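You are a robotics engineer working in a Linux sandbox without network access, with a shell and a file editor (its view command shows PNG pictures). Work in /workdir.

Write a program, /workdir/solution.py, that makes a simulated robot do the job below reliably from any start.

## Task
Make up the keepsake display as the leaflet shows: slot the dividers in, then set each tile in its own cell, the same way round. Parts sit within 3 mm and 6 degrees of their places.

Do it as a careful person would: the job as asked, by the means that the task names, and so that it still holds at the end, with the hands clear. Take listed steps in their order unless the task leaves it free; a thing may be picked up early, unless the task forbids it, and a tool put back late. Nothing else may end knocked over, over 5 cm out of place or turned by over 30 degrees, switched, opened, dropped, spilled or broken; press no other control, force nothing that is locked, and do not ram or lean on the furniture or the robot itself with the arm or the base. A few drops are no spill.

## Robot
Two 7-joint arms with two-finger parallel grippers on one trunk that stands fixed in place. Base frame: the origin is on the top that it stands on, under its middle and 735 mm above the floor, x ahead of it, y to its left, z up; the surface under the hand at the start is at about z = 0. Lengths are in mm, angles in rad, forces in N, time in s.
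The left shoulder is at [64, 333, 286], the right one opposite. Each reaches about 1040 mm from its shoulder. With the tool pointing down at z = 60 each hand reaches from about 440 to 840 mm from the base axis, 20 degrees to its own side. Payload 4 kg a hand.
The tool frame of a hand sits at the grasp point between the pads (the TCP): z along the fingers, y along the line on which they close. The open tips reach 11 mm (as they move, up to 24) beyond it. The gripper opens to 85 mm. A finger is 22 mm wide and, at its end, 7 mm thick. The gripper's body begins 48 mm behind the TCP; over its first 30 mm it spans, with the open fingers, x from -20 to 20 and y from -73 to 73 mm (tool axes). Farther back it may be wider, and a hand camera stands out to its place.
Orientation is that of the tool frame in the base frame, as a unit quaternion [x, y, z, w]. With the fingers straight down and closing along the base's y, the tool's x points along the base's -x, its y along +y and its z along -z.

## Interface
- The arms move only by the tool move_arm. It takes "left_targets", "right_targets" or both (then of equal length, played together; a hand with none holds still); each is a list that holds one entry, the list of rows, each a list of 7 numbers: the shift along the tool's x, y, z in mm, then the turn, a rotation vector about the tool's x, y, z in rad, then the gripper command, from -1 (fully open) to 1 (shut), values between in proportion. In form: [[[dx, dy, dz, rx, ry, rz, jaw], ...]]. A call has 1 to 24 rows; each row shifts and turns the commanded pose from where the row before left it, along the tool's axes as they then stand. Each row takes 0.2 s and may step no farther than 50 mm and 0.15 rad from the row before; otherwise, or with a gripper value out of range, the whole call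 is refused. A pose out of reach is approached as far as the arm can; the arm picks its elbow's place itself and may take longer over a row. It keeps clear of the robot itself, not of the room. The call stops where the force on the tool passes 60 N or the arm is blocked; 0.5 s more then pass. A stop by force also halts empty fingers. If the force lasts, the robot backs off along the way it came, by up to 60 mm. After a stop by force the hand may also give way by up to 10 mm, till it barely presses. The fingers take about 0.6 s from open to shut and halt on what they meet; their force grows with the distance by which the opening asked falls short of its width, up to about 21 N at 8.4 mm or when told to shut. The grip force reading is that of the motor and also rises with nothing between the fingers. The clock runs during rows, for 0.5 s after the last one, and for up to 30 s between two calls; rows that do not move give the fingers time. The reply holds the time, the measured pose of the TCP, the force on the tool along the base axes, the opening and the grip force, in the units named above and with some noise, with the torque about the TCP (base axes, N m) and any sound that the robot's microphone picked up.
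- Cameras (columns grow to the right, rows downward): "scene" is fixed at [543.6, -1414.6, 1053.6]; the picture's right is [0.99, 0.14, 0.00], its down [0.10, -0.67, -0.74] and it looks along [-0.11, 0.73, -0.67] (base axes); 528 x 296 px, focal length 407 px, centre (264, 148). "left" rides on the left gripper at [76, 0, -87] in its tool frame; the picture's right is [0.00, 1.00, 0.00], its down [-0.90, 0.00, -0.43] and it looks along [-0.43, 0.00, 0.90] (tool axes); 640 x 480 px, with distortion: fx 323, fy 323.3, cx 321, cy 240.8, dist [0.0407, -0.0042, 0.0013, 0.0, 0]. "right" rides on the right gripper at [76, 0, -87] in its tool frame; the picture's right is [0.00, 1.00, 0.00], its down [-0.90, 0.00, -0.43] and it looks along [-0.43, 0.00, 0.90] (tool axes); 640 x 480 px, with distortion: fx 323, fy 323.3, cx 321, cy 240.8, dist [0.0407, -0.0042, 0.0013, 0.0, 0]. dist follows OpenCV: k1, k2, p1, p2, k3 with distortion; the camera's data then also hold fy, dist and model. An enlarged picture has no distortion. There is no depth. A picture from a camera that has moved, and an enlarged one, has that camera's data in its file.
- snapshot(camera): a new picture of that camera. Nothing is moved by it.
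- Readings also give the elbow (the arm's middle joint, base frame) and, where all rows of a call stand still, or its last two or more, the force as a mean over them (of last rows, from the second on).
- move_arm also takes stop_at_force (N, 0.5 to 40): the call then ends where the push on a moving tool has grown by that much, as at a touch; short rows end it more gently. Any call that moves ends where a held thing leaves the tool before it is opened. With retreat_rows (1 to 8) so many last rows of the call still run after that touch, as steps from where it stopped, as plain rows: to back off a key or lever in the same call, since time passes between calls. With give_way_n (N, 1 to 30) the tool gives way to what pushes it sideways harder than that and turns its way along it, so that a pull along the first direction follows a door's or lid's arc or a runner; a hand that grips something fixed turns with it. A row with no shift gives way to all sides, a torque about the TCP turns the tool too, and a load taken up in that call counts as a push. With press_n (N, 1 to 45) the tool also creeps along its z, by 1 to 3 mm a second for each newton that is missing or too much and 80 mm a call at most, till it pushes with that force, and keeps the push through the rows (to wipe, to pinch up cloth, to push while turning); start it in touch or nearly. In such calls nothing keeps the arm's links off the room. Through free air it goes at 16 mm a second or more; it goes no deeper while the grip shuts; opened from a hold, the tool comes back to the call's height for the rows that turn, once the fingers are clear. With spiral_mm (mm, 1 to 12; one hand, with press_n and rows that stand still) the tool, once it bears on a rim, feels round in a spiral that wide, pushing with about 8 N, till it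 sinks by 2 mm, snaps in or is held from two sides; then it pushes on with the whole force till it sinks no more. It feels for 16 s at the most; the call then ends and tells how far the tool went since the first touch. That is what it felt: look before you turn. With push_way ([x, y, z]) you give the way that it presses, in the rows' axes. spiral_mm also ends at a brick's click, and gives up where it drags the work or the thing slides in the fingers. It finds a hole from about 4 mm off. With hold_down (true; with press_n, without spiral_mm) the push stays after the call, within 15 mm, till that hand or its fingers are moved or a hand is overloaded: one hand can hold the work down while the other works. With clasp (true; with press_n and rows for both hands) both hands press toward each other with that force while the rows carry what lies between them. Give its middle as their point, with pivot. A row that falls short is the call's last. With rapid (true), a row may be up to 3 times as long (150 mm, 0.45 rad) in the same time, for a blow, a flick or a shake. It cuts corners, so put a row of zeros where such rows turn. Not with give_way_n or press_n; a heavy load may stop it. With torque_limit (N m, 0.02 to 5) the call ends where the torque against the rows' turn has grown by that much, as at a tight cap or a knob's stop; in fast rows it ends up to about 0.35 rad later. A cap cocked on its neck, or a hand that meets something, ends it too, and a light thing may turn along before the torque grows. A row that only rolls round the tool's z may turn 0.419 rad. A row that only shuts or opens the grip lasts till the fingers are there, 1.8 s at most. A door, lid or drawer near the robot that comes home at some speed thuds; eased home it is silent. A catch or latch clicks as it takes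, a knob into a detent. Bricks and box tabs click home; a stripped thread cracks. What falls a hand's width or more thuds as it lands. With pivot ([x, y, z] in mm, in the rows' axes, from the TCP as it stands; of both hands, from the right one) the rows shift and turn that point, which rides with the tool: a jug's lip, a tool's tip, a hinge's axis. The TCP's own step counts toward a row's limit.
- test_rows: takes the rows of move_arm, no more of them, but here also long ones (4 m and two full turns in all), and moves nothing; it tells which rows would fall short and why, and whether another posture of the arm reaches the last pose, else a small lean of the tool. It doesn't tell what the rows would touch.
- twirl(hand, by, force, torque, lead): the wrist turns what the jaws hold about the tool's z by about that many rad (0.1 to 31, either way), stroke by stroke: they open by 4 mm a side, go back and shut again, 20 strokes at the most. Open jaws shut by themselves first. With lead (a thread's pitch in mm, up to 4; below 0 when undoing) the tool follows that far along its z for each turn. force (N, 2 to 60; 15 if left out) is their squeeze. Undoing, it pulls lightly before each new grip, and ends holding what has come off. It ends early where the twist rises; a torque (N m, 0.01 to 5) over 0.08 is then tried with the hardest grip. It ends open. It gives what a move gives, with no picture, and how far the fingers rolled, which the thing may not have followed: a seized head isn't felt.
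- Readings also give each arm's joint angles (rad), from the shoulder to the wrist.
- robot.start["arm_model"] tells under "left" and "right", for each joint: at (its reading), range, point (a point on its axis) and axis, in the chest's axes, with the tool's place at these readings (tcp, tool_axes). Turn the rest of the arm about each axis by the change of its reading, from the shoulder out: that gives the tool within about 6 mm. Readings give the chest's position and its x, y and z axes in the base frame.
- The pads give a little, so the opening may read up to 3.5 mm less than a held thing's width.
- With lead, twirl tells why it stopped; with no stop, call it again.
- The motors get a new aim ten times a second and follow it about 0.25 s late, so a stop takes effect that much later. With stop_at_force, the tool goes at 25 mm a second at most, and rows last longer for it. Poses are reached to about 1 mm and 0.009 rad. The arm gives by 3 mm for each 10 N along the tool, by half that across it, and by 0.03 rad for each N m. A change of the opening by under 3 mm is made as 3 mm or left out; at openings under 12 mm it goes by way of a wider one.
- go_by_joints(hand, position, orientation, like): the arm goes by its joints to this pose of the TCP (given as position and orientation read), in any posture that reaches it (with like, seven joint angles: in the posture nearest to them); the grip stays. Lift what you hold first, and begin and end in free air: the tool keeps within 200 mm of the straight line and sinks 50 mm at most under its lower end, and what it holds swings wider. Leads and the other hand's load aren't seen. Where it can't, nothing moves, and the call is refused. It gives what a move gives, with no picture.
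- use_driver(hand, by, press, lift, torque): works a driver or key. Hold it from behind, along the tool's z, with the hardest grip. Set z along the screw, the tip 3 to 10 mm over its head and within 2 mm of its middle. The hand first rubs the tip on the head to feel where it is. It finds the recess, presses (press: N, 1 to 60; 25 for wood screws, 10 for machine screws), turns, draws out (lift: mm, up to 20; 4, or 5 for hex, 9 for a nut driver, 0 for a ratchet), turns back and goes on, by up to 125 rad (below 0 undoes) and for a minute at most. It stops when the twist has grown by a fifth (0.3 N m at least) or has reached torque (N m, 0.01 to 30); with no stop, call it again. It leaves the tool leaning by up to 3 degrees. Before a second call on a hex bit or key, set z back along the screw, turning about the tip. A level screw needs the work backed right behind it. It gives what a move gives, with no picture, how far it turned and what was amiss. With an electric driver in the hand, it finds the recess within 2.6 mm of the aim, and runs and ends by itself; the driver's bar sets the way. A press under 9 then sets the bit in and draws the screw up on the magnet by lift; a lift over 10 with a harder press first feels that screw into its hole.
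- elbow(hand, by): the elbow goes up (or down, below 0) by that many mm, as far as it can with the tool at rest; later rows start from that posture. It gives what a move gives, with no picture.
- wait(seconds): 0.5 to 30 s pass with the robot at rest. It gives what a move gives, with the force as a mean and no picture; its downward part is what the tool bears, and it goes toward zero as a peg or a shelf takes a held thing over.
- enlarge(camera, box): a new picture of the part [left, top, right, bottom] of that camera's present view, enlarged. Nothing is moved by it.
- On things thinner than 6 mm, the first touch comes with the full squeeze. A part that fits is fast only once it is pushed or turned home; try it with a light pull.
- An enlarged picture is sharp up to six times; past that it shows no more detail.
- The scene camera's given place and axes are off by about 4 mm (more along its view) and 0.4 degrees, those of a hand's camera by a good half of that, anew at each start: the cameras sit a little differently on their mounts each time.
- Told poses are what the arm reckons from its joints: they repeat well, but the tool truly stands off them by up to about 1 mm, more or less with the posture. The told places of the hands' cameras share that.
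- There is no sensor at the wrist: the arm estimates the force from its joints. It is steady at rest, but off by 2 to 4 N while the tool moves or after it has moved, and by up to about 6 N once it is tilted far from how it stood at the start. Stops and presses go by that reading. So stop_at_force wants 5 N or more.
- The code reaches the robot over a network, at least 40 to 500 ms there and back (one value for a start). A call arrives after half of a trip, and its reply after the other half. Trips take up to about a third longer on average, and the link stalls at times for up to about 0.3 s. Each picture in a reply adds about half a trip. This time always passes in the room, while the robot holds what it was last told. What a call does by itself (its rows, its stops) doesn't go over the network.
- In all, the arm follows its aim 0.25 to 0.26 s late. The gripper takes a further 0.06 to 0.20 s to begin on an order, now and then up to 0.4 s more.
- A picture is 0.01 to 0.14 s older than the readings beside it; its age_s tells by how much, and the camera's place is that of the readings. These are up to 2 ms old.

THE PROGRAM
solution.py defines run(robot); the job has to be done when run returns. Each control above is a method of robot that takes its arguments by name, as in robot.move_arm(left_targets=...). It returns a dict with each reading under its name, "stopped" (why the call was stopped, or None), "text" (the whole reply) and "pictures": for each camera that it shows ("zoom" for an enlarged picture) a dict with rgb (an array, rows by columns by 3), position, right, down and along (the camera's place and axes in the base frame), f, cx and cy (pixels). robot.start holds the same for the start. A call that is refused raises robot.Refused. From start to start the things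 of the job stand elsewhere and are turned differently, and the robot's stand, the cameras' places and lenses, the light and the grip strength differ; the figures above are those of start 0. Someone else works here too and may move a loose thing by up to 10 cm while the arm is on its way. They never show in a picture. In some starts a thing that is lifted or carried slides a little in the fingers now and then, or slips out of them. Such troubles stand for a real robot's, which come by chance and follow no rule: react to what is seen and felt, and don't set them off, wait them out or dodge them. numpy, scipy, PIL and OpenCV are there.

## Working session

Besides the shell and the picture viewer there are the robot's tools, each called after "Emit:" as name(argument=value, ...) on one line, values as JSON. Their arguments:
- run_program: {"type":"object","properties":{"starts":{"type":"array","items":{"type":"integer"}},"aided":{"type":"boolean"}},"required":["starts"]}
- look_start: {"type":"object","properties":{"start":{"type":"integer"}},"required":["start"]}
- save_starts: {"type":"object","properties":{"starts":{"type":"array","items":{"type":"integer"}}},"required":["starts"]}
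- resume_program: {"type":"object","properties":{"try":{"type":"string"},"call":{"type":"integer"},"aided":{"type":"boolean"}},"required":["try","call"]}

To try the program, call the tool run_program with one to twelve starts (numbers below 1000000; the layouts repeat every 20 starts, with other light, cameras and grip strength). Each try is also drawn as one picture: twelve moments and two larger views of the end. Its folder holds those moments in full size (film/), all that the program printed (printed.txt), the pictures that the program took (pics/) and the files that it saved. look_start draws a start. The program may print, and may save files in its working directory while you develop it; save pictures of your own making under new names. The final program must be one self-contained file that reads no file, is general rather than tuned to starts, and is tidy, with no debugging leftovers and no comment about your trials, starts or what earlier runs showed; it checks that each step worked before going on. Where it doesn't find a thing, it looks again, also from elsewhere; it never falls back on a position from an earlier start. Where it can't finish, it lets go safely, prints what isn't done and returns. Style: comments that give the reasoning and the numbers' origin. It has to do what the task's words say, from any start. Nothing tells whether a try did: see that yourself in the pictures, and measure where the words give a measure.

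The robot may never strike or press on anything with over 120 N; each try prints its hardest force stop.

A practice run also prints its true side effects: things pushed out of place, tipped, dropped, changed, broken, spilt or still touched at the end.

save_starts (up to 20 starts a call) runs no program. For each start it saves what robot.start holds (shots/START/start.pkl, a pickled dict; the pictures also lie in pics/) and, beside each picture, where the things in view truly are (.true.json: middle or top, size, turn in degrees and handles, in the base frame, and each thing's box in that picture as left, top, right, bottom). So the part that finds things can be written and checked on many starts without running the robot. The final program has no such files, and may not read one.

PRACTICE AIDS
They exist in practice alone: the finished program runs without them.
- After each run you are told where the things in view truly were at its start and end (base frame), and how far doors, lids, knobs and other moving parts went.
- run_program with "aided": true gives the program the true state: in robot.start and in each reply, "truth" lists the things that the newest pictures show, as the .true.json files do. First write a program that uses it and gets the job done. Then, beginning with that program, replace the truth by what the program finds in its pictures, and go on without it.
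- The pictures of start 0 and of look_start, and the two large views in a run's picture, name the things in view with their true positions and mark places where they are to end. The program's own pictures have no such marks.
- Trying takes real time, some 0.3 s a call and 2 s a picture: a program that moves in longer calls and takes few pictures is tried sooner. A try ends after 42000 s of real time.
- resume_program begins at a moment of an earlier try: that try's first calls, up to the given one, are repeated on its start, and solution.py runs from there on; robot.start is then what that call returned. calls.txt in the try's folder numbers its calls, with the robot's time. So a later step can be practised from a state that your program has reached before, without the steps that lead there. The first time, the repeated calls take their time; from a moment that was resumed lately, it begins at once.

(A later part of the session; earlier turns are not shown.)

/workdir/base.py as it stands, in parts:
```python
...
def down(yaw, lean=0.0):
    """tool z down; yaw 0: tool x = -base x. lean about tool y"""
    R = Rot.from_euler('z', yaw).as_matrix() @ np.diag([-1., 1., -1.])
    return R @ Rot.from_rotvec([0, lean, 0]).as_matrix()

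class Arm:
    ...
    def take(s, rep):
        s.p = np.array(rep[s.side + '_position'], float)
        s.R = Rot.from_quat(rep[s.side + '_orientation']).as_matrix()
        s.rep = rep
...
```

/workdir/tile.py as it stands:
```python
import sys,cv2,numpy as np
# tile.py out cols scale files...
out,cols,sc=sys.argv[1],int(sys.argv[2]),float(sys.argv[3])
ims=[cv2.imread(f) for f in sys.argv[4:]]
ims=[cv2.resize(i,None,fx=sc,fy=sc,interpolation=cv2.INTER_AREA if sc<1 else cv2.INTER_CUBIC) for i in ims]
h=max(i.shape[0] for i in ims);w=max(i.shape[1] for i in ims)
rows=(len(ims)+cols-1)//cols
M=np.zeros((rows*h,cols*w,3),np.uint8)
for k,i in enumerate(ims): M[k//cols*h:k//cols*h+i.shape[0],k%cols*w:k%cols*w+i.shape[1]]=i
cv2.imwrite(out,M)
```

```bash
cd /workdir; P=runs/004_start10/pics; F=($(ls $P/*zoom.png)); echo ${#F[@]}; python3 tile.py v/a.png 4 0.62 ${F[@]:0:18};  python3 tile.py v/b.png 3 0.8 $(ls $P/*right.png $P/*left.png | grep -v 000_) ${F[@]:18}; head -20 runs/004_start10/printed.txt
```

```text
23
cotton reel tile
right go [ 470.2 -587.   130. ] -> [ 470.6 -587.5  129.3] err rot 0.003 None [-0.298, 0.62, 0.412, 1.648, -0.293, 0.937, -2.325]
right go [ 474.8 -533.   130. ] -> [ 474.9 -532.6  130.5] err rot 0.006 None [-0.096, 0.592, 0.545, 1.737, -0.374, 0.915, -2.871]
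right go [ 474.8 -533.    98. ] -> [ 474.  -533.2   98.2] err rot 0.006 None [-0.117, 0.646, 0.52, 1.77, -0.415, 0.838, -2.833]
right go [ 357. -465.   78.] -> [ 356.9 -464.7   77.6] err rot 0.006 None [-0.042, 0.471, 0.513, 2.236, -0.459, 0.529, -2.756]
wooden house tile
right go [ 356.9 -464.7  130. ] -> [ 357.7 -465.4  130.3] err rot 0.002 None [0.047, 0.346, 0.607, 2.171, -0.305, 0.703, -2.899]
right go [ 854.8 -492.   130. ] -> [ 724.4 -484.1  128.5] err rot 0.003 None [0.079, 1.319, 1.564, 0.667, -1.405, 1.763, -3.061]
right go [ 854.8 -492.    93. ] -> [ 725.4 -484.6  128.8] err rot 0.003 None [0.077, 1.353, 1.676, 0.663, -1.517, 1.806, -3.061]
right go [ 737. -424.   73.] -> [ 728.7 -465.   112.1] err rot 0.008 None [0.124, 1.358, 1.616, 0.707, -1.466, 1.758, -3.06]
thimble tile
right go [ 728.7 -465.   130. ] -> [ 728.1 -463.3  122.6] err rot 0.011 None [0.119, 1.342, 1.614, 0.688, -1.457, 1.773, -3.063]
right go [ 713.8 -602.   130. ] -> [ 714.8 -600.6  131. ] err rot 0.005 None [-0.211, 1.333, 1.56, 0.375, -1.471, 1.785, -3.074]
right go [ 713.8 -602.    97. ] -> [ 713.4 -603.3   97.1] err rot 0.002 None [-0.176, 1.374, 1.545, 0.475, -1.457, 1.731, -3.014]
right go [ 596. -534.   77.] -> [ 595.  -534.2   76.1] err rot 0.002 None [0.229, 1.393, 1.66, 1.368, -1.415, 1.689, -2.513]
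wooden star tile
right go [ 595.  -534.2  130. ] -> [ 595.  -534.6  130.4] err rot 0.002 None [0.218, 1.314, 1.705, 1.314, -1.354, 1.759, -2.536]
right go [ 620.8 -391.   130. ] -> [ 620.8 -390.9  129.3] err rot 0.006 None [0.492, 1.328, 1.733, 1.354, -1.363, 1.77, -2.761]
right go [ 620.8 -391.    96. ] -> [ 621.1 -390.4   96. ] err rot 0.004 None [0.496, 1.377, 1.702, 1.384, -1.401, 1.733, -2.749]
right go [ 503. -323.   76.] -> [ 621.1 -390.4   96. ] err rot 0.000 None [0.496, 1.377, 1.702, 1.384, -1.401, 1.733, -2.749]
```

View /workdir/v/a.png

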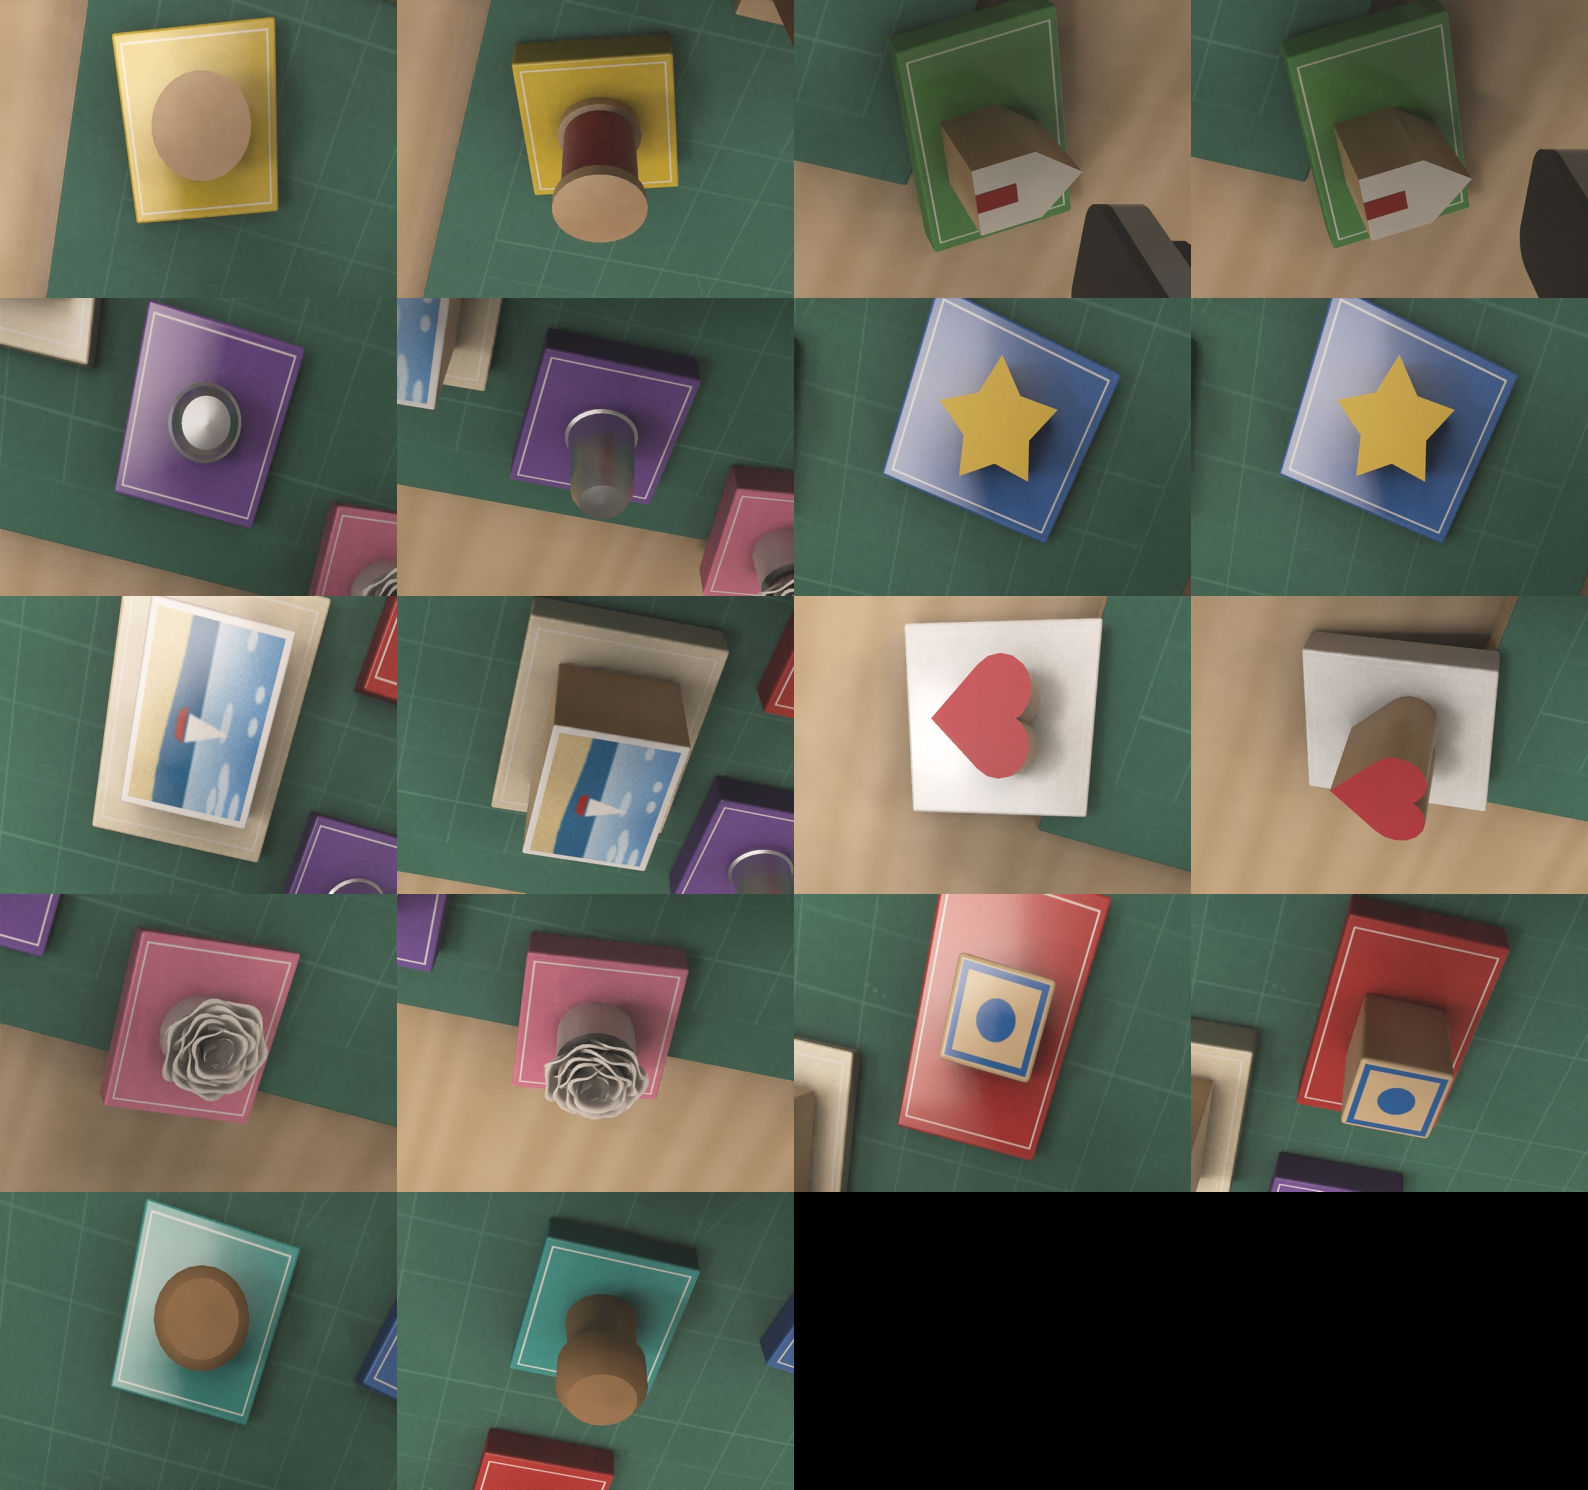

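View /workdir/v/b.png

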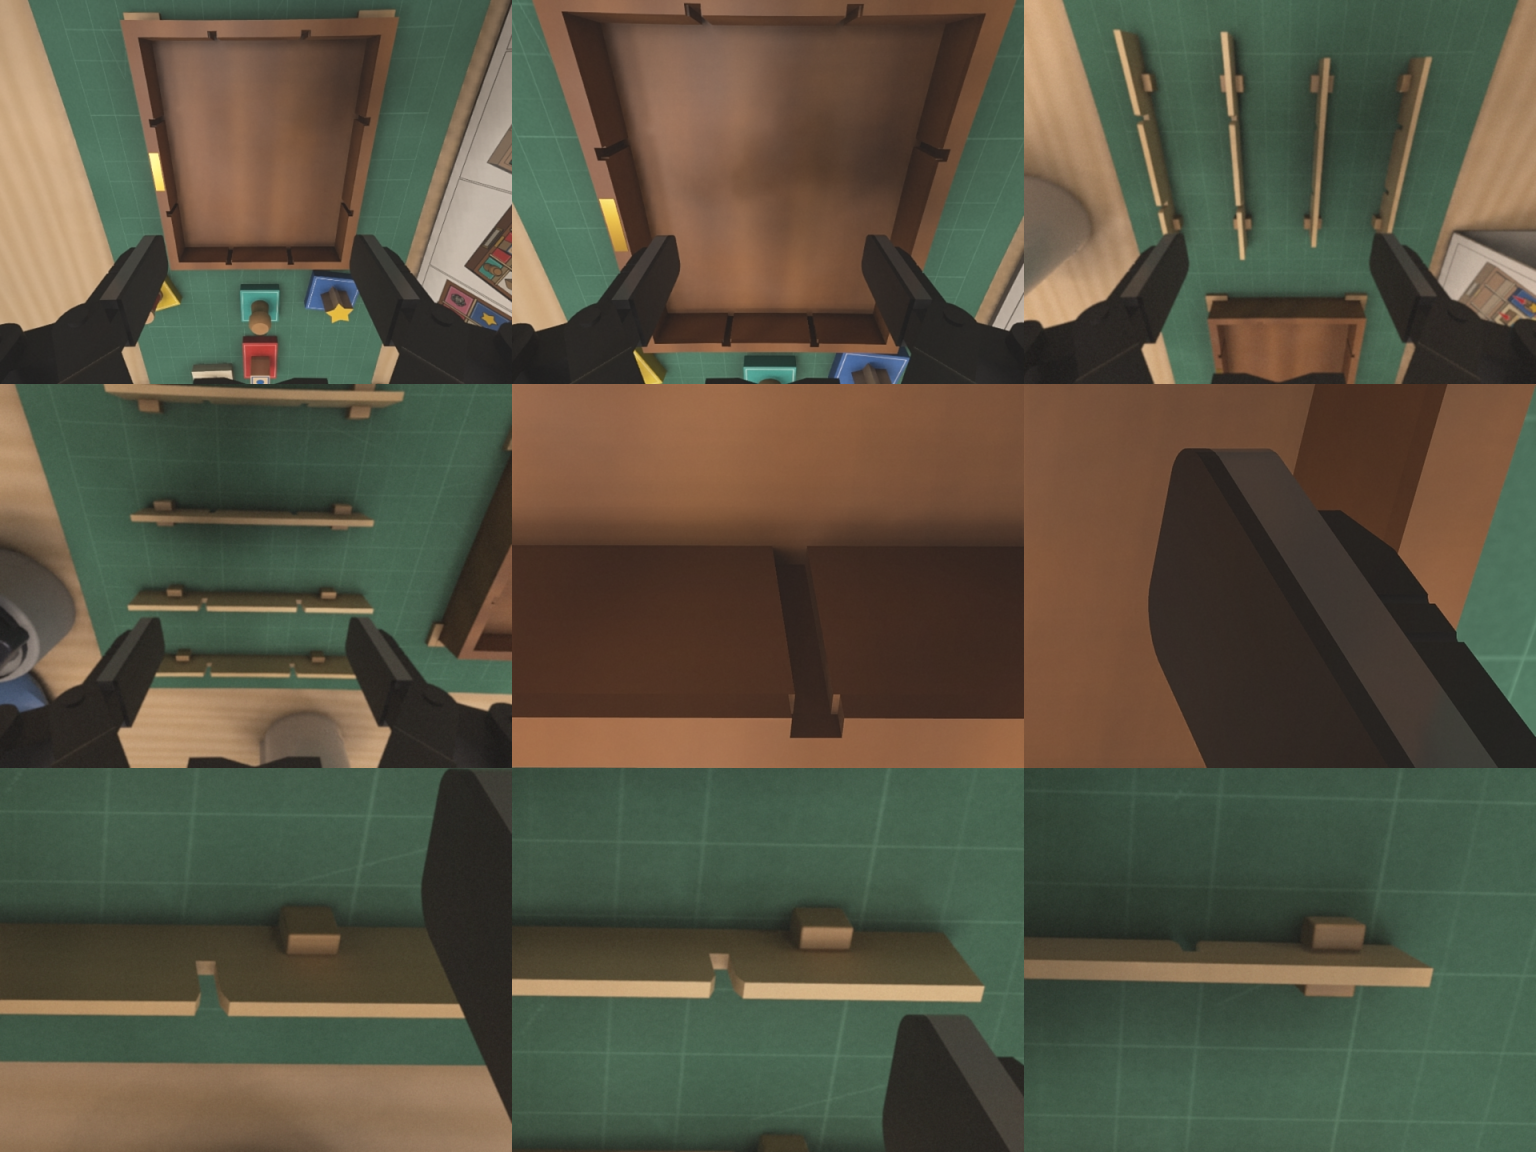

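```bash
cd /workdir
cat base.py > solution.py; cat >> solution.py <<'EOF'
def run(robot):
    R = Arm(robot, 'right')
    def show(tag, rep):
        R.take(rep)
        print(tag, rep['clock'], R.p, (Rot.from_matrix(R.R @ down(np.radians(135)).T).as_rotvec()*1000).round(1), rep['right_contact_force'], rep['right_opening'], rep['right_grip_force'], rep['stopped'])
    q = Rot.from_matrix(down(np.radians(135))).as_quat()
    rep = robot.go_by_joints(hand='right', position=[385, -301, 200], orientation=list(q), like=[0.1, 0.2, 0, 2.0, 0, 0.9, -0.9])
    print(rep['text']); show('joints', rep)
    mv = lambda rows, **k: robot.move_arm(right_targets=[rows], **k)
    for i in range(3): show('zero', mv([[0, 0, 0, 0, 0, 0, -1]]))
    for i in range(4): show('x.2', mv([[.2, 0, 0, 0, 0, 0, -1]]))
    for i in range(4): show('y.5', mv([[0, .5, 0, 0, 0, 0, -1]]))
    for i in range(4): show('rz3', mv([[0, 0, 0, 0, 0, .003, -1]]))
    for i in range(3): show('z10', mv([[0, 0, 10, 0, 0, 0, -1]]))
    for i in range(3): show('z40', mv([[0, 0, 20, 0, 0, 0, -1]]))
    for i in range(3): show('z-20 slow', mv([[0, 0, -2, 0, 0, 0, -1]] * 10))
    for i in range(3): show('z20 stop', mv([[0, 0, 5, 0, 0, 0, -1]] * 4, stop_at_force=6))
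    show('wait', robot.wait(seconds=1))
    for j in (-.5, 0, .2, .3, .5, .7, .8, 1):
        show('jaw %.1f' % j, mv([[0, 0, 0, 0, 0, 0, j]]))
        if j in (0, .3, .5, .8): robot.snapshot(camera='right')
    rep = robot.test_rows(right_targets=[[[0, 0, 0, 0, 0, 3., -1], [500, 0, 0, 0, 0, 0, -1]]]); print(rep)
    robot.snapshot(camera='right')
    rep = robot.enlarge(camera='right', box=[0, 0, 640, 480]); print(rep['text'], {k: v for k, v in rep['pictures']['zoom'].items() if k != 'rgb'})
    rep = robot.enlarge(camera='right', box=[160, 60, 480, 300]); print(rep['text'], {k: v for k, v in rep['pictures']['zoom'].items() if k != 'rgb'})
    rep = robot.enlarge(camera='right', box=[160.5, 60.3, 300.2, 300.1]); print(rep['text'], {k: v for k, v in rep['pictures']['zoom'].items() if k != 'rgb'})
EOF
```

```text
(no output)
```

Emit:
run_program(starts=[10])

```text
start 10: the program ran to its end; ended at 47 s after 46 calls; force stops 0; side effects: none; picture: runs/005_start10/film.png
truly, at the start (base frame, mm): long divider middle [110.0, -187.0, 21.0], turned -45.0 degrees; long divider middle [159.0, -138.0, 21.0], turned -45.0 degrees; short divider middle [209.0, -88.0, 21.0], turned -45.0 degrees; short divider middle [258.0, -39.0, 21.0], turned -45.0 degrees; cotton reel tile middle [409.0, -495.0, 28.0], turned -25.0 degrees; wooden house tile middle [789.0, -454.0, 23.0], turned -17.0 degrees; thimble tile middle [648.0, -564.0, 27.0], turned -45.0 degrees; wooden star tile middle [555.0, -353.0, 26.0], turned 128.0 degrees; holiday photo tile middle [574.0, -580.0, 26.0], turned -43.0 degrees; wooden heart tile middle [535.0, -707.0, 22.0], turned -31.0 degrees; paper rose tile middle [723.0, -537.0, 26.0], turned -38.0 degrees; toy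 block tile middle [580.0, -495.0, 26.0], turned -45.0 degrees; party cork tile middle [509.0, -424.0, 29.0], turned -45.0 degrees; keepsake display leaflet middle [591.0, -118.0, 133.0], turned -44.0 degrees; keepsake frame middle [385.0, -301.0, 24.0], turned -45.0 degrees; project board middle [385.0, -301.0, 10.0], turned -45.0 degrees
truly, at the end (base frame, mm): long divider middle [110.0, -187.0, 21.0], turned -45.0 degrees; long divider middle [159.0, -138.0, 21.0], turned -45.0 degrees; short divider middle [209.0, -88.0, 21.0], turned -45.0 degrees; short divider middle [258.0, -39.0, 21.0], turned -45.0 degrees; cotton reel tile middle [409.0, -495.0, 28.0], turned -25.0 degrees; wooden house tile middle [789.0, -454.0, 23.0], turned -17.0 degrees; thimble tile middle [648.0, -564.0, 27.0], turned -45.0 degrees; wooden star tile middle [555.0, -353.0, 26.0], turned 128.0 degrees; holiday photo tile middle [574.0, -580.0, 26.0], turned -43.0 degrees; wooden heart tile middle [535.0, -707.0, 22.0], turned -31.0 degrees; paper rose tile middle [723.0, -537.0, 26.0], turned -38.0 degrees; toy block tile middle [580.0, -495.0, 26.0], turned -45.0 degrees; party cork tile middle [509.0, -424.0, 29.0], turned -45.0 degrees; keepsake frame middle [385.0, -301.0, 24.0], turned -45.0 degrees; project board middle [385.0, -301.0, 10.0], turned -45.0 degrees; keepsake display leaflet middle [591.0, -118.0, 133.0], turned -44.0 degrees
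 [0.2, 0.4, 0.5] 85.3 0.0 None
z-20 slow 25.3 [ 384.  -302.8  130.4] [-1.8  0.8 -9.4] [-0.5, 0.7, 0.3] 85.3 0.0 None
z-20 slow 27.9 [ 384.7 -302.6  149.9] [ 0.   0.  -9.4] [0.9, -0.4, -0.4] 85.3 0.1 None
z-20 slow 30.6 [ 384.4 -302.5  169.6] [ 0.   0.  -9.4] [-0.5, 0.7, -0.4] 85.3 0.0 None
z20 stop 32.1 [ 384.2 -302.8  150.1] [-1.1  2.6 -9.4] [0.0, 1.3, 1.1] 85.3 0.1 None
z20 stop 33.5 [ 384.1 -302.9  129.5] [-1.1  2.6 -9.4] [0.0, -0.9, 0.6] 85.3 0.1 None
z20 stop 35.0 [ 383.6 -303.3  109.4] [-1.1  2.6 -9.4] [0.5, 0.5, 0.9] 85.3 0.2 None
wait 36.6 [ 384.  -303.1  109.7] [-1.8  0.8 -9.4] [0.6, 0.5, 1.0] 85.3 0.1 None
jaw -0.5 37.9 [ 384.  -303.1  109.7] [-1.8  0.8 -9.4] [0.7, 0.5, 0.9] 64.1 0.2 None
jaw 0.0 38.9 [ 384.  -303.1  109.7] [-1.8  0.8 -9.4] [0.6, 0.6, 0.9] 42.1 0.1 None
jaw 0.2 40.4 [ 384.  -303.1  109.7] [-1.8  0.8 -9.4] [0.6, 0.5, 1.0] 33.8 0.0 None
jaw 0.3 41.3 [ 384.  -303.1  109.7] [-1.8  0.8 -9.4] [0.5, 0.6, 0.9] 29.9 0.0 None
jaw 0.5 42.5 [ 384.  -303.1  109.7] [-1.8  0.8 -9.4] [0.5, 0.5, 0.9] 21.2 0.1 None
jaw 0.7 43.8 [ 384.  -303.1  109.7] [-1.8  0.8 -9.4] [0.5, 0.6, 1.0] 13.3 0.1 None
jaw 0.8 44.8 [ 384.  -303.1  109.7] [-1.8  0.8 -9.4] [0.6, 0.6, 1.0] 8.3 0.0 None
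jaw 1.0 46.1 [ 384.  -303.1  109.7] [-1.8  0.8 -9.4] [0.6, 0.5, 0.9] 0.0 20.3 None
{'stopped': None, 'text': "right hand would fall short: row 2 (row 2: the arm would meet the robot's body; short by 276.0 mm and 0.0 rad; no clear posture reaches the last pose from here)", 'right hand would fall short': "row 2 (row 2: the arm would meet the robot's body; short by 276.0 mm and 0.0 rad; no clear posture reaches the last pose from here)", 'pictures': {}}
1.02 times; it has an f, cx and cy of its own {'position': array([ 436.9, -356. ,  196.8]), 'right': array([-0.713 , -0.7013,  0.0013]), 'down': array([-0.6319,  0.6434,  0.4322]), 'along': array([-0.304 ,  0.3073, -0.9018]), 'f': 329.9, 'cx': 320.9, 'cy': 241.3, 'age_s': 0.044}
2.02 times; it has an f, cx and cy of its own {'position': array([ 436.9, -356. ,  196.8]), 'right': array([-0.713 , -0.7013,  0.0013]), 'down': array([-0.6319,  0.6434,  0.4322]), 'along': array([-0.3039,  0.3073, -0.9018]), 'f': 651.8, 'cx': 321.9, 'cy': 360.9, 'age_s': 0.045}
2.02 times; it has an f, cx and cy of its own {'position': array([ 436.9, -356. ,  196.8]), 'right': array([-0.713 , -0.7013,  0.0013]), 'down': array([-0.6319,  0.6434,  0.4322]), 'along': array([-0.304 ,  0.3073, -0.9018]), 'f': 652.4, 'cx': 501.0, 'cy': 360.5, 'age_s': 0.035}
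```

```bash
cd /workdir; cat runs/005_start10/printed.txt | head -60; ls runs/005_start10/pics/*.png
```

```text
clock: 5.2
left_position: [371.9, -52.9, 253.5]
left_orientation: [0.0, 1.0, -0.002, -0.001]
left_contact_force: [0.0, 0.0, 0.0]
left_wrist_torque: [0.0, 0.01, 0.0]
left_opening: 85.3
left_grip_force: 0.0
left_joint angles: [0.789, 0.487, -0.148, 1.396, 0.07, 1.262, 2.199]
left_elbow: [201.9, 194.0, 658.0]
right_position: [384.8, -300.8, 199.7]
right_orientation: [0.924, -0.383, 0.0, 0.001]
right_contact_force: [0.5, -0.4, -0.4]
right_wrist_torque: [0.12, -0.05, -0.02]
right_opening: 85.3
right_grip_force: 0.0
right_joint angles: [0.035, 0.185, -0.059, 2.037, 0.014, 0.922, -0.887]
right_elbow: [137.2, -333.1, 700.1]
chest position: [-0.1, -0.2, 285.8]
chest axes: [[1.0, 0.0, 0.0], [0.0, 1.0, 0.0], [0.0, 0.0, 1.0]]
joints 5.2 [ 384.8 -300.8  199.7] [-1.8  0.8 -0.5] [0.5, -0.4, -0.4] 85.3 0.0 None
zero 6.0 [ 384.9 -300.9  199.7] [-1.8  0.8 -0.5] [0.6, -0.4, -0.3] 85.3 0.0 None
zero 6.8 [ 384.9 -300.9  199.7] [-1.8  0.8 -0.5] [0.5, -0.4, -0.3] 85.3 0.1 None
zero 7.7 [ 384.9 -300.9  199.7] [-1.8  0.8 -0.5] [0.5, -0.5, -0.4] 85.3 0.1 None
x.2 8.5 [ 384.9 -300.9  199.7] [-1.8  0.8 -0.5] [0.6, -0.5, -0.3] 85.3 0.0 None
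x.2 9.3 [ 384.9 -300.9  199.7] [-1.8  0.8 -0.5] [0.5, -0.4, -0.4] 85.3 0.2 None
x.2 10.2 [ 384.9 -300.9  199.7] [-1.8  0.8 -0.5] [0.6, -0.3, -0.4] 85.3 0.1 None
x.2 11.0 [ 385.3 -302.   199.7] [ 0.8  1.8 -0.5] [0.5, 0.1, -0.5] 85.3 0.1 None
y.5 11.8 [ 385.3 -302.   199.6] [ 0.8  1.8 -0.5] [0.4, 0.1, -0.5] 85.3 0.0 None
y.5 12.7 [ 385.3 -302.   199.6] [-1.8  0.8 -0.5] [0.5, 0.2, -0.5] 85.3 0.0 None
y.5 13.5 [ 384.3 -303.4  199.6] [ 0.8  1.8 -0.5] [0.5, 0.4, -0.1] 85.3 0.3 None
y.5 14.3 [ 384.3 -303.3  199.6] [-1.8  0.8 -0.5] [0.5, 0.4, -0.1] 85.3 0.0 None
rz3 15.2 [ 384.3 -303.3  199.6] [ 0.8  1.8 -0.5] [0.5, 0.3, -0.2] 85.3 0.1 None
rz3 16.0 [ 384.3 -303.3  199.6] [-1.8  0.8 -0.5] [0.4, 0.4, -0.2] 85.3 0.1 None
rz3 16.8 [ 384.2 -303.3  199.6] [-1.8  0.8 -9.4] [0.5, -0.1, -0.3] 85.3 0.1 None
rz3 17.6 [ 384.2 -303.3  199.6] [-1.8  0.8 -9.4] [0.6, -0.2, -0.2] 85.3 0.0 None
z10 18.5 [ 383.9 -303.3  189.5] [-1.1  2.6 -9.4] [-0.6, 0.4, 0.6] 85.3 0.0 None
z10 19.3 [ 384.6 -303.4  179.9] [-1.1  2.6 -9.4] [-0.7, 0.9, 1.2] 85.3 0.0 None
z10 20.1 [ 384.  -303.5  169.7] [-1.1  2.6 -9.4] [-0.8, -0.3, -0.5] 85.3 0.0 None
z40 21.0 [ 384.2 -302.4  149.6] [-1.1  2.6 -9.4] [0.6, 0.0, 0.9] 85.3 0.1 None
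z40 21.8 [ 383.2 -302.8  129.8] [-1.1  2.6 -9.4] [-0.6, -1.2, 0.1] 85.3 0.1 None
z40 22.6 [ 384.1 -302.8  109.9] [ -1.1   2.6 -11.3] [0.2, 0.4, 0.5] 85.3 0.0 None
z-20 slow 25.3 [ 384.  -302.8  130.4] [-1.8  0.8 -9.4] [-0.5, 0.7, 0.3] 85.3 0.0 None
z-20 slow 27.9 [ 384.7 -302.6  149.9] [ 0.   0.  -9.4] [0.9, -0.4, -0.4] 85.3 0.1 None
z-20 slow 30.6 [ 384.4 -302.5  169.6] [ 0.   0.  -9.4] [-0.5, 0.7, -0.4] 85.3 0.0 None
z20 stop 32.1 [ 384.2 -302.8  150.1] [-1.1  2.6 -9.4] [0.0, 1.3, 1.1] 85.3 0.1 None
z20 stop 33.5 [ 384.1 -302.9  129.5] [-1.1  2.6 -9.4] [0.0, -0.9, 0.6] 85.3 0.1 None
z20 stop 35.0 [ 383.6 -303.3  109.4] [-1.1  2.6 -9.4] [0.5, 0.5, 0.9] 85.3 0.2 None
wait 36.6 [ 384.  -303.1  109.7] [-1.8  0.8 -9.4] [0.6, 0.5, 1.0] 85.3 0.1 None
jaw -0.5 37.9 [ 384.  -303.1  109.7] [-1.8  0.8 -9.4] [0.7, 0.5, 0.9] 64.1 0.2 None
jaw 0.0 38.9 [ 384.  -303.1  109.7] [-1.8  0.8 -9.4] [0.6, 0.6, 0.9] 42.1 0.1 None
jaw 0.2 40.4 [ 384.  -303.1  109.7] [-1.8  0.8 -9.4] [0.6, 0.5, 1.0] 33.8 0.0 None
jaw 0.3 41.3 [ 384.  -303.1  109.7] [-1.8  0.8 -9.4] [0.5, 0.6, 0.9] 29.9 0.0 None
jaw 0.5 42.5 [ 384.  -303.1  109.7] [-1.8  0.8 -9.4] [0.5, 0.5, 0.9] 21.2 0.1 None
jaw 0.7 43.8 [ 384.  -303.1  109.7] [-1.8  0.8 -9.4] [0.5, 0.6, 1.0] 13.3 0.1 None
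jaw 0.8 44.8 [ 384.  -303.1  109.7] [-1.8  0.8 -9.4] [0.6, 0.6, 1.0] 8.3 0.0 None
jaw 1.0 46.1 [ 384.  -303.1  109.7] [-1.8  0.8 -9.4] [0.6, 0.5, 0.9] 0.0 20.3 None
{'stopped': None, 'text': "right hand would fall short: row 2 (row 2: the arm would meet the robot's body; short by 276.0 mm and 0.0 rad; no clear posture reaches the last pose from here)", 'right hand would fall short': "row 2 (row 2: the arm would meet the robot's body; short by 276.0 mm and 0.0 rad; no clear posture reaches the last pose from here)", 'pictures': {}}
1.02 times; it has an f, cx and cy of its own {'position': array([ 436.9, -356. ,  196.8]), 'right': array([-0.713 , -0.7013,  0.0013]), 'down': array([-0.6319,  0.6434,  0.4322]), 'along': array([-0.304 ,  0.3073, -0.9018]), 'f': 329.9, 'cx': 320.9, 'cy': 241.3, 'age_s': 0.044}
2.02 times; it has an f, cx and cy of its own {'position': array([ 436.9, -356. ,  196.8]), 'right': array([-0.713 , -0.7013,  0.0013]), 'down': array([-0.6319,  0.6434,  0.4322]), 'along': array([-0.3039,  0.3073, -0.9018]), 'f': 651.8, 'cx': 321.9, 'cy': 360.9, 'age_s': 0.045}
2.02 times; it has an f, cx and cy of its own {'position': array([ 436.9, -356. ,  196.8]), 'right': array([-0.713 , -0.7013,  0.0013]), 'down': array([-0.6319,  0.6434,  0.4322]), 'along': array([-0.304 ,  0.3073, -0.9018]), 'f': 652.4, 'cx': 501.0, 'cy': 360.5, 'age_s': 0.035}
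runs/005_start10/pics/000_left.png
runs/005_start10/pics/000_right.png
runs/005_start10/pics/000_scene.png
runs/005_start10/pics/039_right.png
runs/005_start10/pics/042_right.png
runs/005_start10/pics/044_right.png
runs/005_start10/pics/048_right.png
runs/005_start10/pics/051_right.png
runs/005_start10/pics/052_zoom.png
runs/005_start10/pics/053_zoom.png
runs/005_start10/pics/054_zoom.png
```

```bash
cd /workdir; mkdir -p src
cat > src/a_head.py <<'EOF'
"""Make up the keepsake display."""
import numpy as np
import cv2
from scipy.spatial.transform import Rotation

UP = np.array([0.0, 0.0, 1.0])


# ---------------------------------------------------------------- poses (4 x 4 matrices, mm and rad)

def pose(place=(0, 0, 0), turn=(0, 0, 0)):
    """A pose from a place and a rotation vector or matrix."""
    T = np.eye(4)
    turn = np.asarray(turn, float)
    T[:3, :3] = turn if turn.ndim == 2 else cv2.Rodrigues(turn)[0]
    T[:3, 3] = place
    return T


def inv(T):
    return pose(-T[:3, :3].T @ T[:3, 3], T[:3, :3].T)


def apply(T, points):
    return np.asarray(points, float) @ T[:3, :3].T + T[:3, 3]


def rotvec(T):
    return Rotation.from_matrix(T[:3, :3]).as_rotvec()


def yaw_of(T):
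    return np.arctan2(T[1, 0] - T[0, 1], T[0, 0] + T[1, 1])


def tilt_of(T):
    return np.arccos(np.clip(abs(T[2, 2]), 0, 1))


def flat(x, y, z, yaw):
    return pose((x, y, z), (0, 0, yaw))


def shifted(T, shift):
    return pose(shift) @ T


def at_height(T, z):
    return shifted(T, (0, 0, z - T[2, 3]))


def wrap(angle):
    return (angle + np.pi) % (2 * np.pi) - np.pi


def unit(v):
    v = np.asarray(v, float)
    return v / np.linalg.norm(v, axis=-1, keepdims=True)


def gap(A, B):
    """Distance and angle between two poses."""
    return np.linalg.norm(A[:3, 3] - B[:3, 3]), np.linalg.norm(rotvec(inv(A) @ B))


FINGERS_DOWN = pose(turn=np.diag([-1.0, 1.0, -1.0]))


def downward(x, y, z, yaw, lean=0.0):
    """Tool pose with the fingers down; the camera then looks towards the heading `yaw`."""
    return flat(x, y, z, yaw) @ FINGERS_DOWN @ pose(turn=(0, lean, 0))

EOF
cat > src/b_kin.py <<'EOF'

# ---------------------------------------------------------------- the arm's kinematics

class Chain:
    """The joint model that the robot gives. It is good to 6 mm, so it only serves to plan."""

    def __init__(self, start, side):
        model = start['arm_model'][side]
        chest = pose(start['chest position'], np.array(start['chest axes'], float).T)
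        self.at = np.array(model['at'])
        self.limits = np.array(model['range'])
        self.points = apply(chest, model['point'])
        self.axes = unit(np.array(model['axis']) @ chest[:3, :3].T)
        self.tool = chest @ pose(model['tcp'], Rotation.from_matrix(np.array(model['tool_axes']).T).as_matrix())
        self.shoulder = np.array([*self.points[0, :2], self.points[1, 2]])

    def forward(self, joints):
        """Tool pose and its Jacobian."""
        R, t = np.eye(3), np.zeros(3)
        axes, points = np.empty((7, 3)), np.empty((7, 3))
        for i, change in enumerate(joints - self.at):
            axes[i], points[i] = R @ self.axes[i], R @ self.points[i] + t
            R = R @ cv2.Rodrigues(self.axes[i] * change)[0]
            t = points[i] - R @ self.points[i]
        T = pose(t, R) @ self.tool
        return T, np.vstack([np.cross(axes, T[:3, 3] - points).T, axes.T])

    def solve(self, T):
        """Joint angles with the elbow up (third joint at 0), or None if the pose is out of reach."""
        wrist = T[:3, 3] - WRIST_TO_TCP * T[:3, 2] - self.shoulder
        reach = np.linalg.norm(wrist)
        if not 200 < reach < UPPER_ARM + FOREARM - 2:
            return None
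        bend = np.arccos((reach ** 2 - UPPER_ARM ** 2 - FOREARM ** 2) / (2 * UPPER_ARM * FOREARM))
        lift = np.arccos(wrist[2] / reach) - np.arctan2(FOREARM * np.sin(bend), UPPER_ARM + FOREARM * np.cos(bend))
        q = np.array([np.arctan2(wrist[1], wrist[0]) * np.sign(self.axes[0, 2]), lift, 0, bend,
                      0, max(np.pi - lift - bend, 0.3), 0])
        S, J = self.forward(q)
        q[6] = wrap(yaw_of(T @ inv(S))) * np.sign(J[5, 6])
        free = [0, 1, 3, 4, 5, 6]
        for _ in range(20):
            S, J = self.forward(q)
            miss = np.r_[T[:3, 3] - S[:3, 3], cv2.Rodrigues(T[:3, :3] @ S[:3, :3].T)[0].ravel()]
            if np.abs(miss[:3]).max() < 1 and np.abs(miss[3:]).max() < 0.005:
                return wrap(q)
            step = np.linalg.lstsq(J[:, free], miss, rcond=None)[0]
            q[free] += step * min(1, 0.5 / np.abs(step).max())
        return None

    def strain(self, T):
        """0 for an easy pose, growing as a joint nears a stop or a singular posture; inf out of reach."""
        q = self.solve(T)
        if q is None:
            return np.inf
        # For each danger: the room that is left, and the room from which on it is of no concern.
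        room = np.array([(self.limits[3, 1] - q[3] - 0.02, 0.15), (q[3] - 0.25, 0.45),
                         (self.limits[6, 1] - abs(q[6]) - 0.15, 0.5), (q[5] - 0.15, 0.3),
                         (self.limits[5, 1] - q[5] - 0.1, 0.3), (1.3 - abs(q[4]), 0.8)])
        if room[:, 0].min() < 0:
            return np.inf
        return float((np.clip(1 - room[:, 0] / room[:, 1], 0, 1) ** 2).sum())


# Link lengths: the distances between the joints' points in robot.start["arm_model"].
UPPER_ARM, FOREARM, WRIST_TO_TCP = 420.8, 314.3, 309.5
EOF
cat > src/c_arm.py <<'EOF'


# ---------------------------------------------------------------- moving a hand

class Trouble(Exception):
    """A step went wrong in a way that its caller has to mend."""


class Hand:
    """One arm: keeps its commanded and measured pose and turns target poses into rows."""

    def __init__(self, robot, side):
        self.robot, self.side = robot, side
        self.chain = Chain(robot.start, side)
        self.jaw = -1.0
        self.read(robot.start)
        self.aim = self.now.copy()
        self.camera = inv(self.now) @ told_camera(robot.start['pictures'][side])   # in the tool's frame
        self.mount = np.eye(4)                                                     # its true place in its told frame

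    def read(self, reply):
        get = lambda name: reply[f'{self.side}_{name}']
        self.now = pose(get('position'), Rotation.from_quat(get('orientation')).as_matrix())
        self.joints = np.array(get('joint angles'), float)
        self.force = np.array(get('contact_force'), float)
        self.opening = float(get('opening'))
        self.stopped = reply['stopped']
        self.text = reply['text']

    def spin_to(self, start, goal):
        """The turn about the vertical from start to goal, the way round that the last joint allows."""
        spin = wrap(yaw_of(goal @ inv(start)))
        a, b = self.chain.solve(start), self.chain.solve(goal)
        if a is None or b is None:
            return spin
        sense = np.sign(self.chain.forward(a)[1][5, 6])
        roll = a[6] if start is not self.aim else self.joints[6] + wrap(a[6] - self.joints[6])
        by_joint = sense * (b[6] - roll) + np.sign(self.chain.axes[0, 2]) * (b[0] - a[0])
        return by_joint + wrap(spin - by_joint)

    def path(self, goals, step):
        """Poses from the present aim through the goals, each within a row's limits of the one before."""
        poses, start = [], self.aim
        for goal in goals:
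            spin = self.spin_to(start, goal) if gap(start, goal)[1] > 0.1 else 0.0
            rest = rotvec(inv(flat(0, 0, 0, spin) @ start) @ goal)
            shift = goal[:3, 3] - start[:3, 3]
            count = int(np.ceil(max(np.linalg.norm(shift) / step, (abs(spin) + np.linalg.norm(rest)) / 0.145, 1e-6)))
            for part in np.arange(1, count + 1) / count:
                turned = flat(0, 0, 0, spin * part) @ start @ pose(turn=rest * part)
                poses.append(pose(start[:3, 3] + shift * part, turned[:3, :3]))
            start = goal
        return poses

    def send(self, rows, **options):
        self.read(self.robot.move_arm(**{f'{self.side}_targets': [rows]}, **options))

    def move(self, *goals, step=45.0, opening=None, **options):
        """Go through the goals on straight lines. True if the hand got there unhindered."""
        if opening is not None:
            self.jaw = float(np.clip(1 - opening / 42.5, -1, 1))
        poses = self.path(goals, step)
        for first in range(0, len(poses), 24):
            rows = []
            for T in poses[first:first + 24]:
                change = inv(self.aim) @ T
                rows.append([*map(float, change[:3, 3]), *map(float, rotvec(change)), self.jaw])
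                self.aim = T
            self.send(rows, **options)
            far, turned = gap(self.aim, self.now)
            if self.stopped or far > 4 or turned > 0.04:
                self.aim = self.now.copy()      # after a stop, rows go on from where the hand is
                return False
        return True

    def set_jaws(self, opening):
        self.jaw = float(np.clip(1 - opening / 42.5, -1, 1))
        self.send([[0, 0, 0, 0, 0, 0, self.jaw]] * 2)

    def swing(self, T):
        """Go by the joints, which also brings the elbow back up. Only for high in free air."""
        joints = self.chain.solve(T)
        if joints is None:
            return False
        try:
            self.read(self.robot.go_by_joints(
                hand=self.side, position=T[:3, 3].tolist(), like=joints.tolist(),
                orientation=Rotation.from_matrix(T[:3, :3]).as_quat().tolist()))
        except self.robot.Refused:
            return False
        arrived = gap(T, self.now)[0] < 4 and not self.stopped
        self.aim = T.copy() if arrived else self.now.copy()
        return arrived


def told_camera(picture):
    axes = np.array([picture['right'], picture['down'], picture['along']], float).T
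    return pose(picture['position'], Rotation.from_matrix(axes).as_matrix())
EOF
cat > exp1.py <<'EOF'

SAVED = []
def shot(robot, h, P, half, tag):
    C = inv(h.now @ h.camera); d = apply(C, P); x, y = 321 + 323 * d[0] / d[2], 240.8 + 323 * d[1] / d[2]; s = half * 323 / d[2]
    rep = robot.enlarge(camera=h.side, box=[int(max(0, x - s * 4 / 3)), int(max(0, y - s)), int(min(640, x + s * 4 / 3)), int(min(480, y + s))])
    SAVED.append(dict(tag=tag, pic=rep['pictures']['zoom'], tool=h.now.copy(), side=h.side, opening=h.opening, joints=h.joints.copy()))
def run(robot):
    import pickle
    R, L = Hand(robot, 'right'), Hand(robot, 'left')
    print(inv(R.now @ R.camera) , R.camera.round(3), L.camera.round(3))
    L.move(at_height(L.aim, 380)); print(L.swing(downward(250, 200, 350, np.radians(100))), L.joints)
    print(R.swing(downward(450, -450, 250, np.radians(135))), R.joints)
    truth = robot.start['truth']
    F = flat(385, -301, 9, np.radians(-45))
    def visit(h, T):
        if h.chain.strain(T) > 2: print('skip', T[:3, 3].round()); return False
        z = max(h.aim[2, 3], T[2, 3], 100)
        ok = h.move(at_height(h.aim, z), at_height(T, z), T)
        if not ok or abs(h.joints[2]) > .3: print('visit', ok, h.stopped, h.joints, gap(h.now, T))
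        return ok
    for yaw in (45, 135, 225, 315):
        T = downward(385, -301, 150, np.radians(yaw)) @ pose((-30, 0, 0))
        if visit(R, T): shot(robot, R, [385, -301, 30], 125, 'frame')
    for yaw, (u, v) in ((135, (-95, 29)), (135, (-95, -29)), (315, (95, 29)), (315, (95, -29)), (45, (38, 80)), (45, (-38, 80)), (225, (38, -80))):
        P = apply(F, [u, v, 20])
        T = downward(P[0], P[1], 70, np.radians(yaw)) @ pose((-20, 0, 0))
        if visit(R, T): shot(robot, R, P, 22, 'slot')
    for t in truth:
        if 'tile' in t['name'] and t['tilt'] == 0:
            c = t['centre']
            for k, dx in enumerate((0, -50, 0, -50)):
                T = downward(c[0], c[1], 75, np.radians(t['yaw'] + 20 + 90 * k)) @ pose((dx, 0, 0))
                if visit(R, T): shot(robot, R, c, t['size'][0] * .5 + 16, t['name'])
    for t in truth:
        if 'divider' in t['name'] and t['centre'][0] > 150:
            pass
    visit(R, downward(450, -550, 250, np.radians(135)))
    L.swing(downward(200, -50, 250, np.radians(135)))
    for c in ((159, -138, 21), (209, -88, 21)):
        for yaw in (45, 135, 225):
            T = downward(c[0], c[1], 90, np.radians(yaw)) @ pose((0, 0, 0))
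            if visit(L, T):
                shot(robot, L, c, 85, 'div')
                if yaw != 135: shot(robot, L, np.array(c) + np.array([.707, -.707, 0]) * 33, 22, 'notch')
    pickle.dump((SAVED, truth), open('data.pkl', 'wb'))
EOF
cat src/a_head.py src/b_kin.py src/c_arm.py exp1.py > solution.py
python3 - <<'EOF'
import cv2,numpy as np,json
P='/workdir/runs/005_start10/pics/'
def L(n):
    return cv2.imread(P+n+'.png').astype(np.float32).mean(2), json.load(open(P+n+'.json'))
a,ja=L('051_right')
for n in ('052_zoom','053_zoom','054_zoom'):
    b,jb=L(n)
    yy,xx=np.mgrid[0:480,0:640].astype(np.float32)
    x=(xx-jb['cx'])/jb['f'];y=(yy-jb['cy'])/jb['f'];k=ja['dist'];r2=x*x+y*y;g=1+k[0]*r2+k[1]*r2*r2
    xd=x*g+2*k[2]*x*y+k[3]*(r2+2*x*x);yd=y*g+k[2]*(r2+2*y*y)+2*k[3]*x*y
    w=cv2.remap(a,(xd*ja['f']+ja['cx']).astype(np.float32),(yd*ja['fy']+ja['cy']).astype(np.float32),cv2.INTER_CUBIC)
    M=np.eye(2,3,dtype=np.float32)
    m=np.zeros((480,640),np.uint8);m[20:-20,20:-20]=1
    cc,M=cv2.findTransformECC(w,b,M,cv2.MOTION_AFFINE,(3,100,1e-7),m,3)
    print(n,cc,M.round(4).tolist(),'shift at centre',M@[320,240,1]-[320,240])
print(ja)
EOF
```

```text
052_zoom 0.9989783638113688 [[0.9998000264167786, -0.0, 0.011599999852478504], [-9.999999747378752e-05, 1.000100016593933, 0.051899999380111694]] shift at centre [-0.06906397  0.04429555]
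053_zoom 0.9980603449621804 [[1.000100016593933, 0.0017000000225380063, -0.4390999972820282], [0.0008999999845400453, 1.0011999607086182, -0.6481000185012817]] shift at centre [ 0.01899175 -0.06917143]
054_zoom 0.9976394857220342 [[0.9994000196456909, 0.00039999998989515007, 0.3865000009536743], [-0.0005000000237487257, 1.0, 0.4991999864578247]] shift at centre [0.28029552 0.34798369]
{'position': [436.9, -356.0, 196.8], 'right': [-0.713, -0.7013, 0.0013], 'down': [-0.6319, 0.6434, 0.4322], 'along': [-0.304, 0.3073, -0.9018], 'f': 323.0, 'cx': 321.0, 'cy': 240.8, 'fy': 323.3, 'dist': [0.0407, -0.0042, 0.0013, 0.0, 0], 'model': 'radial', 'age_s': 0.033}
```

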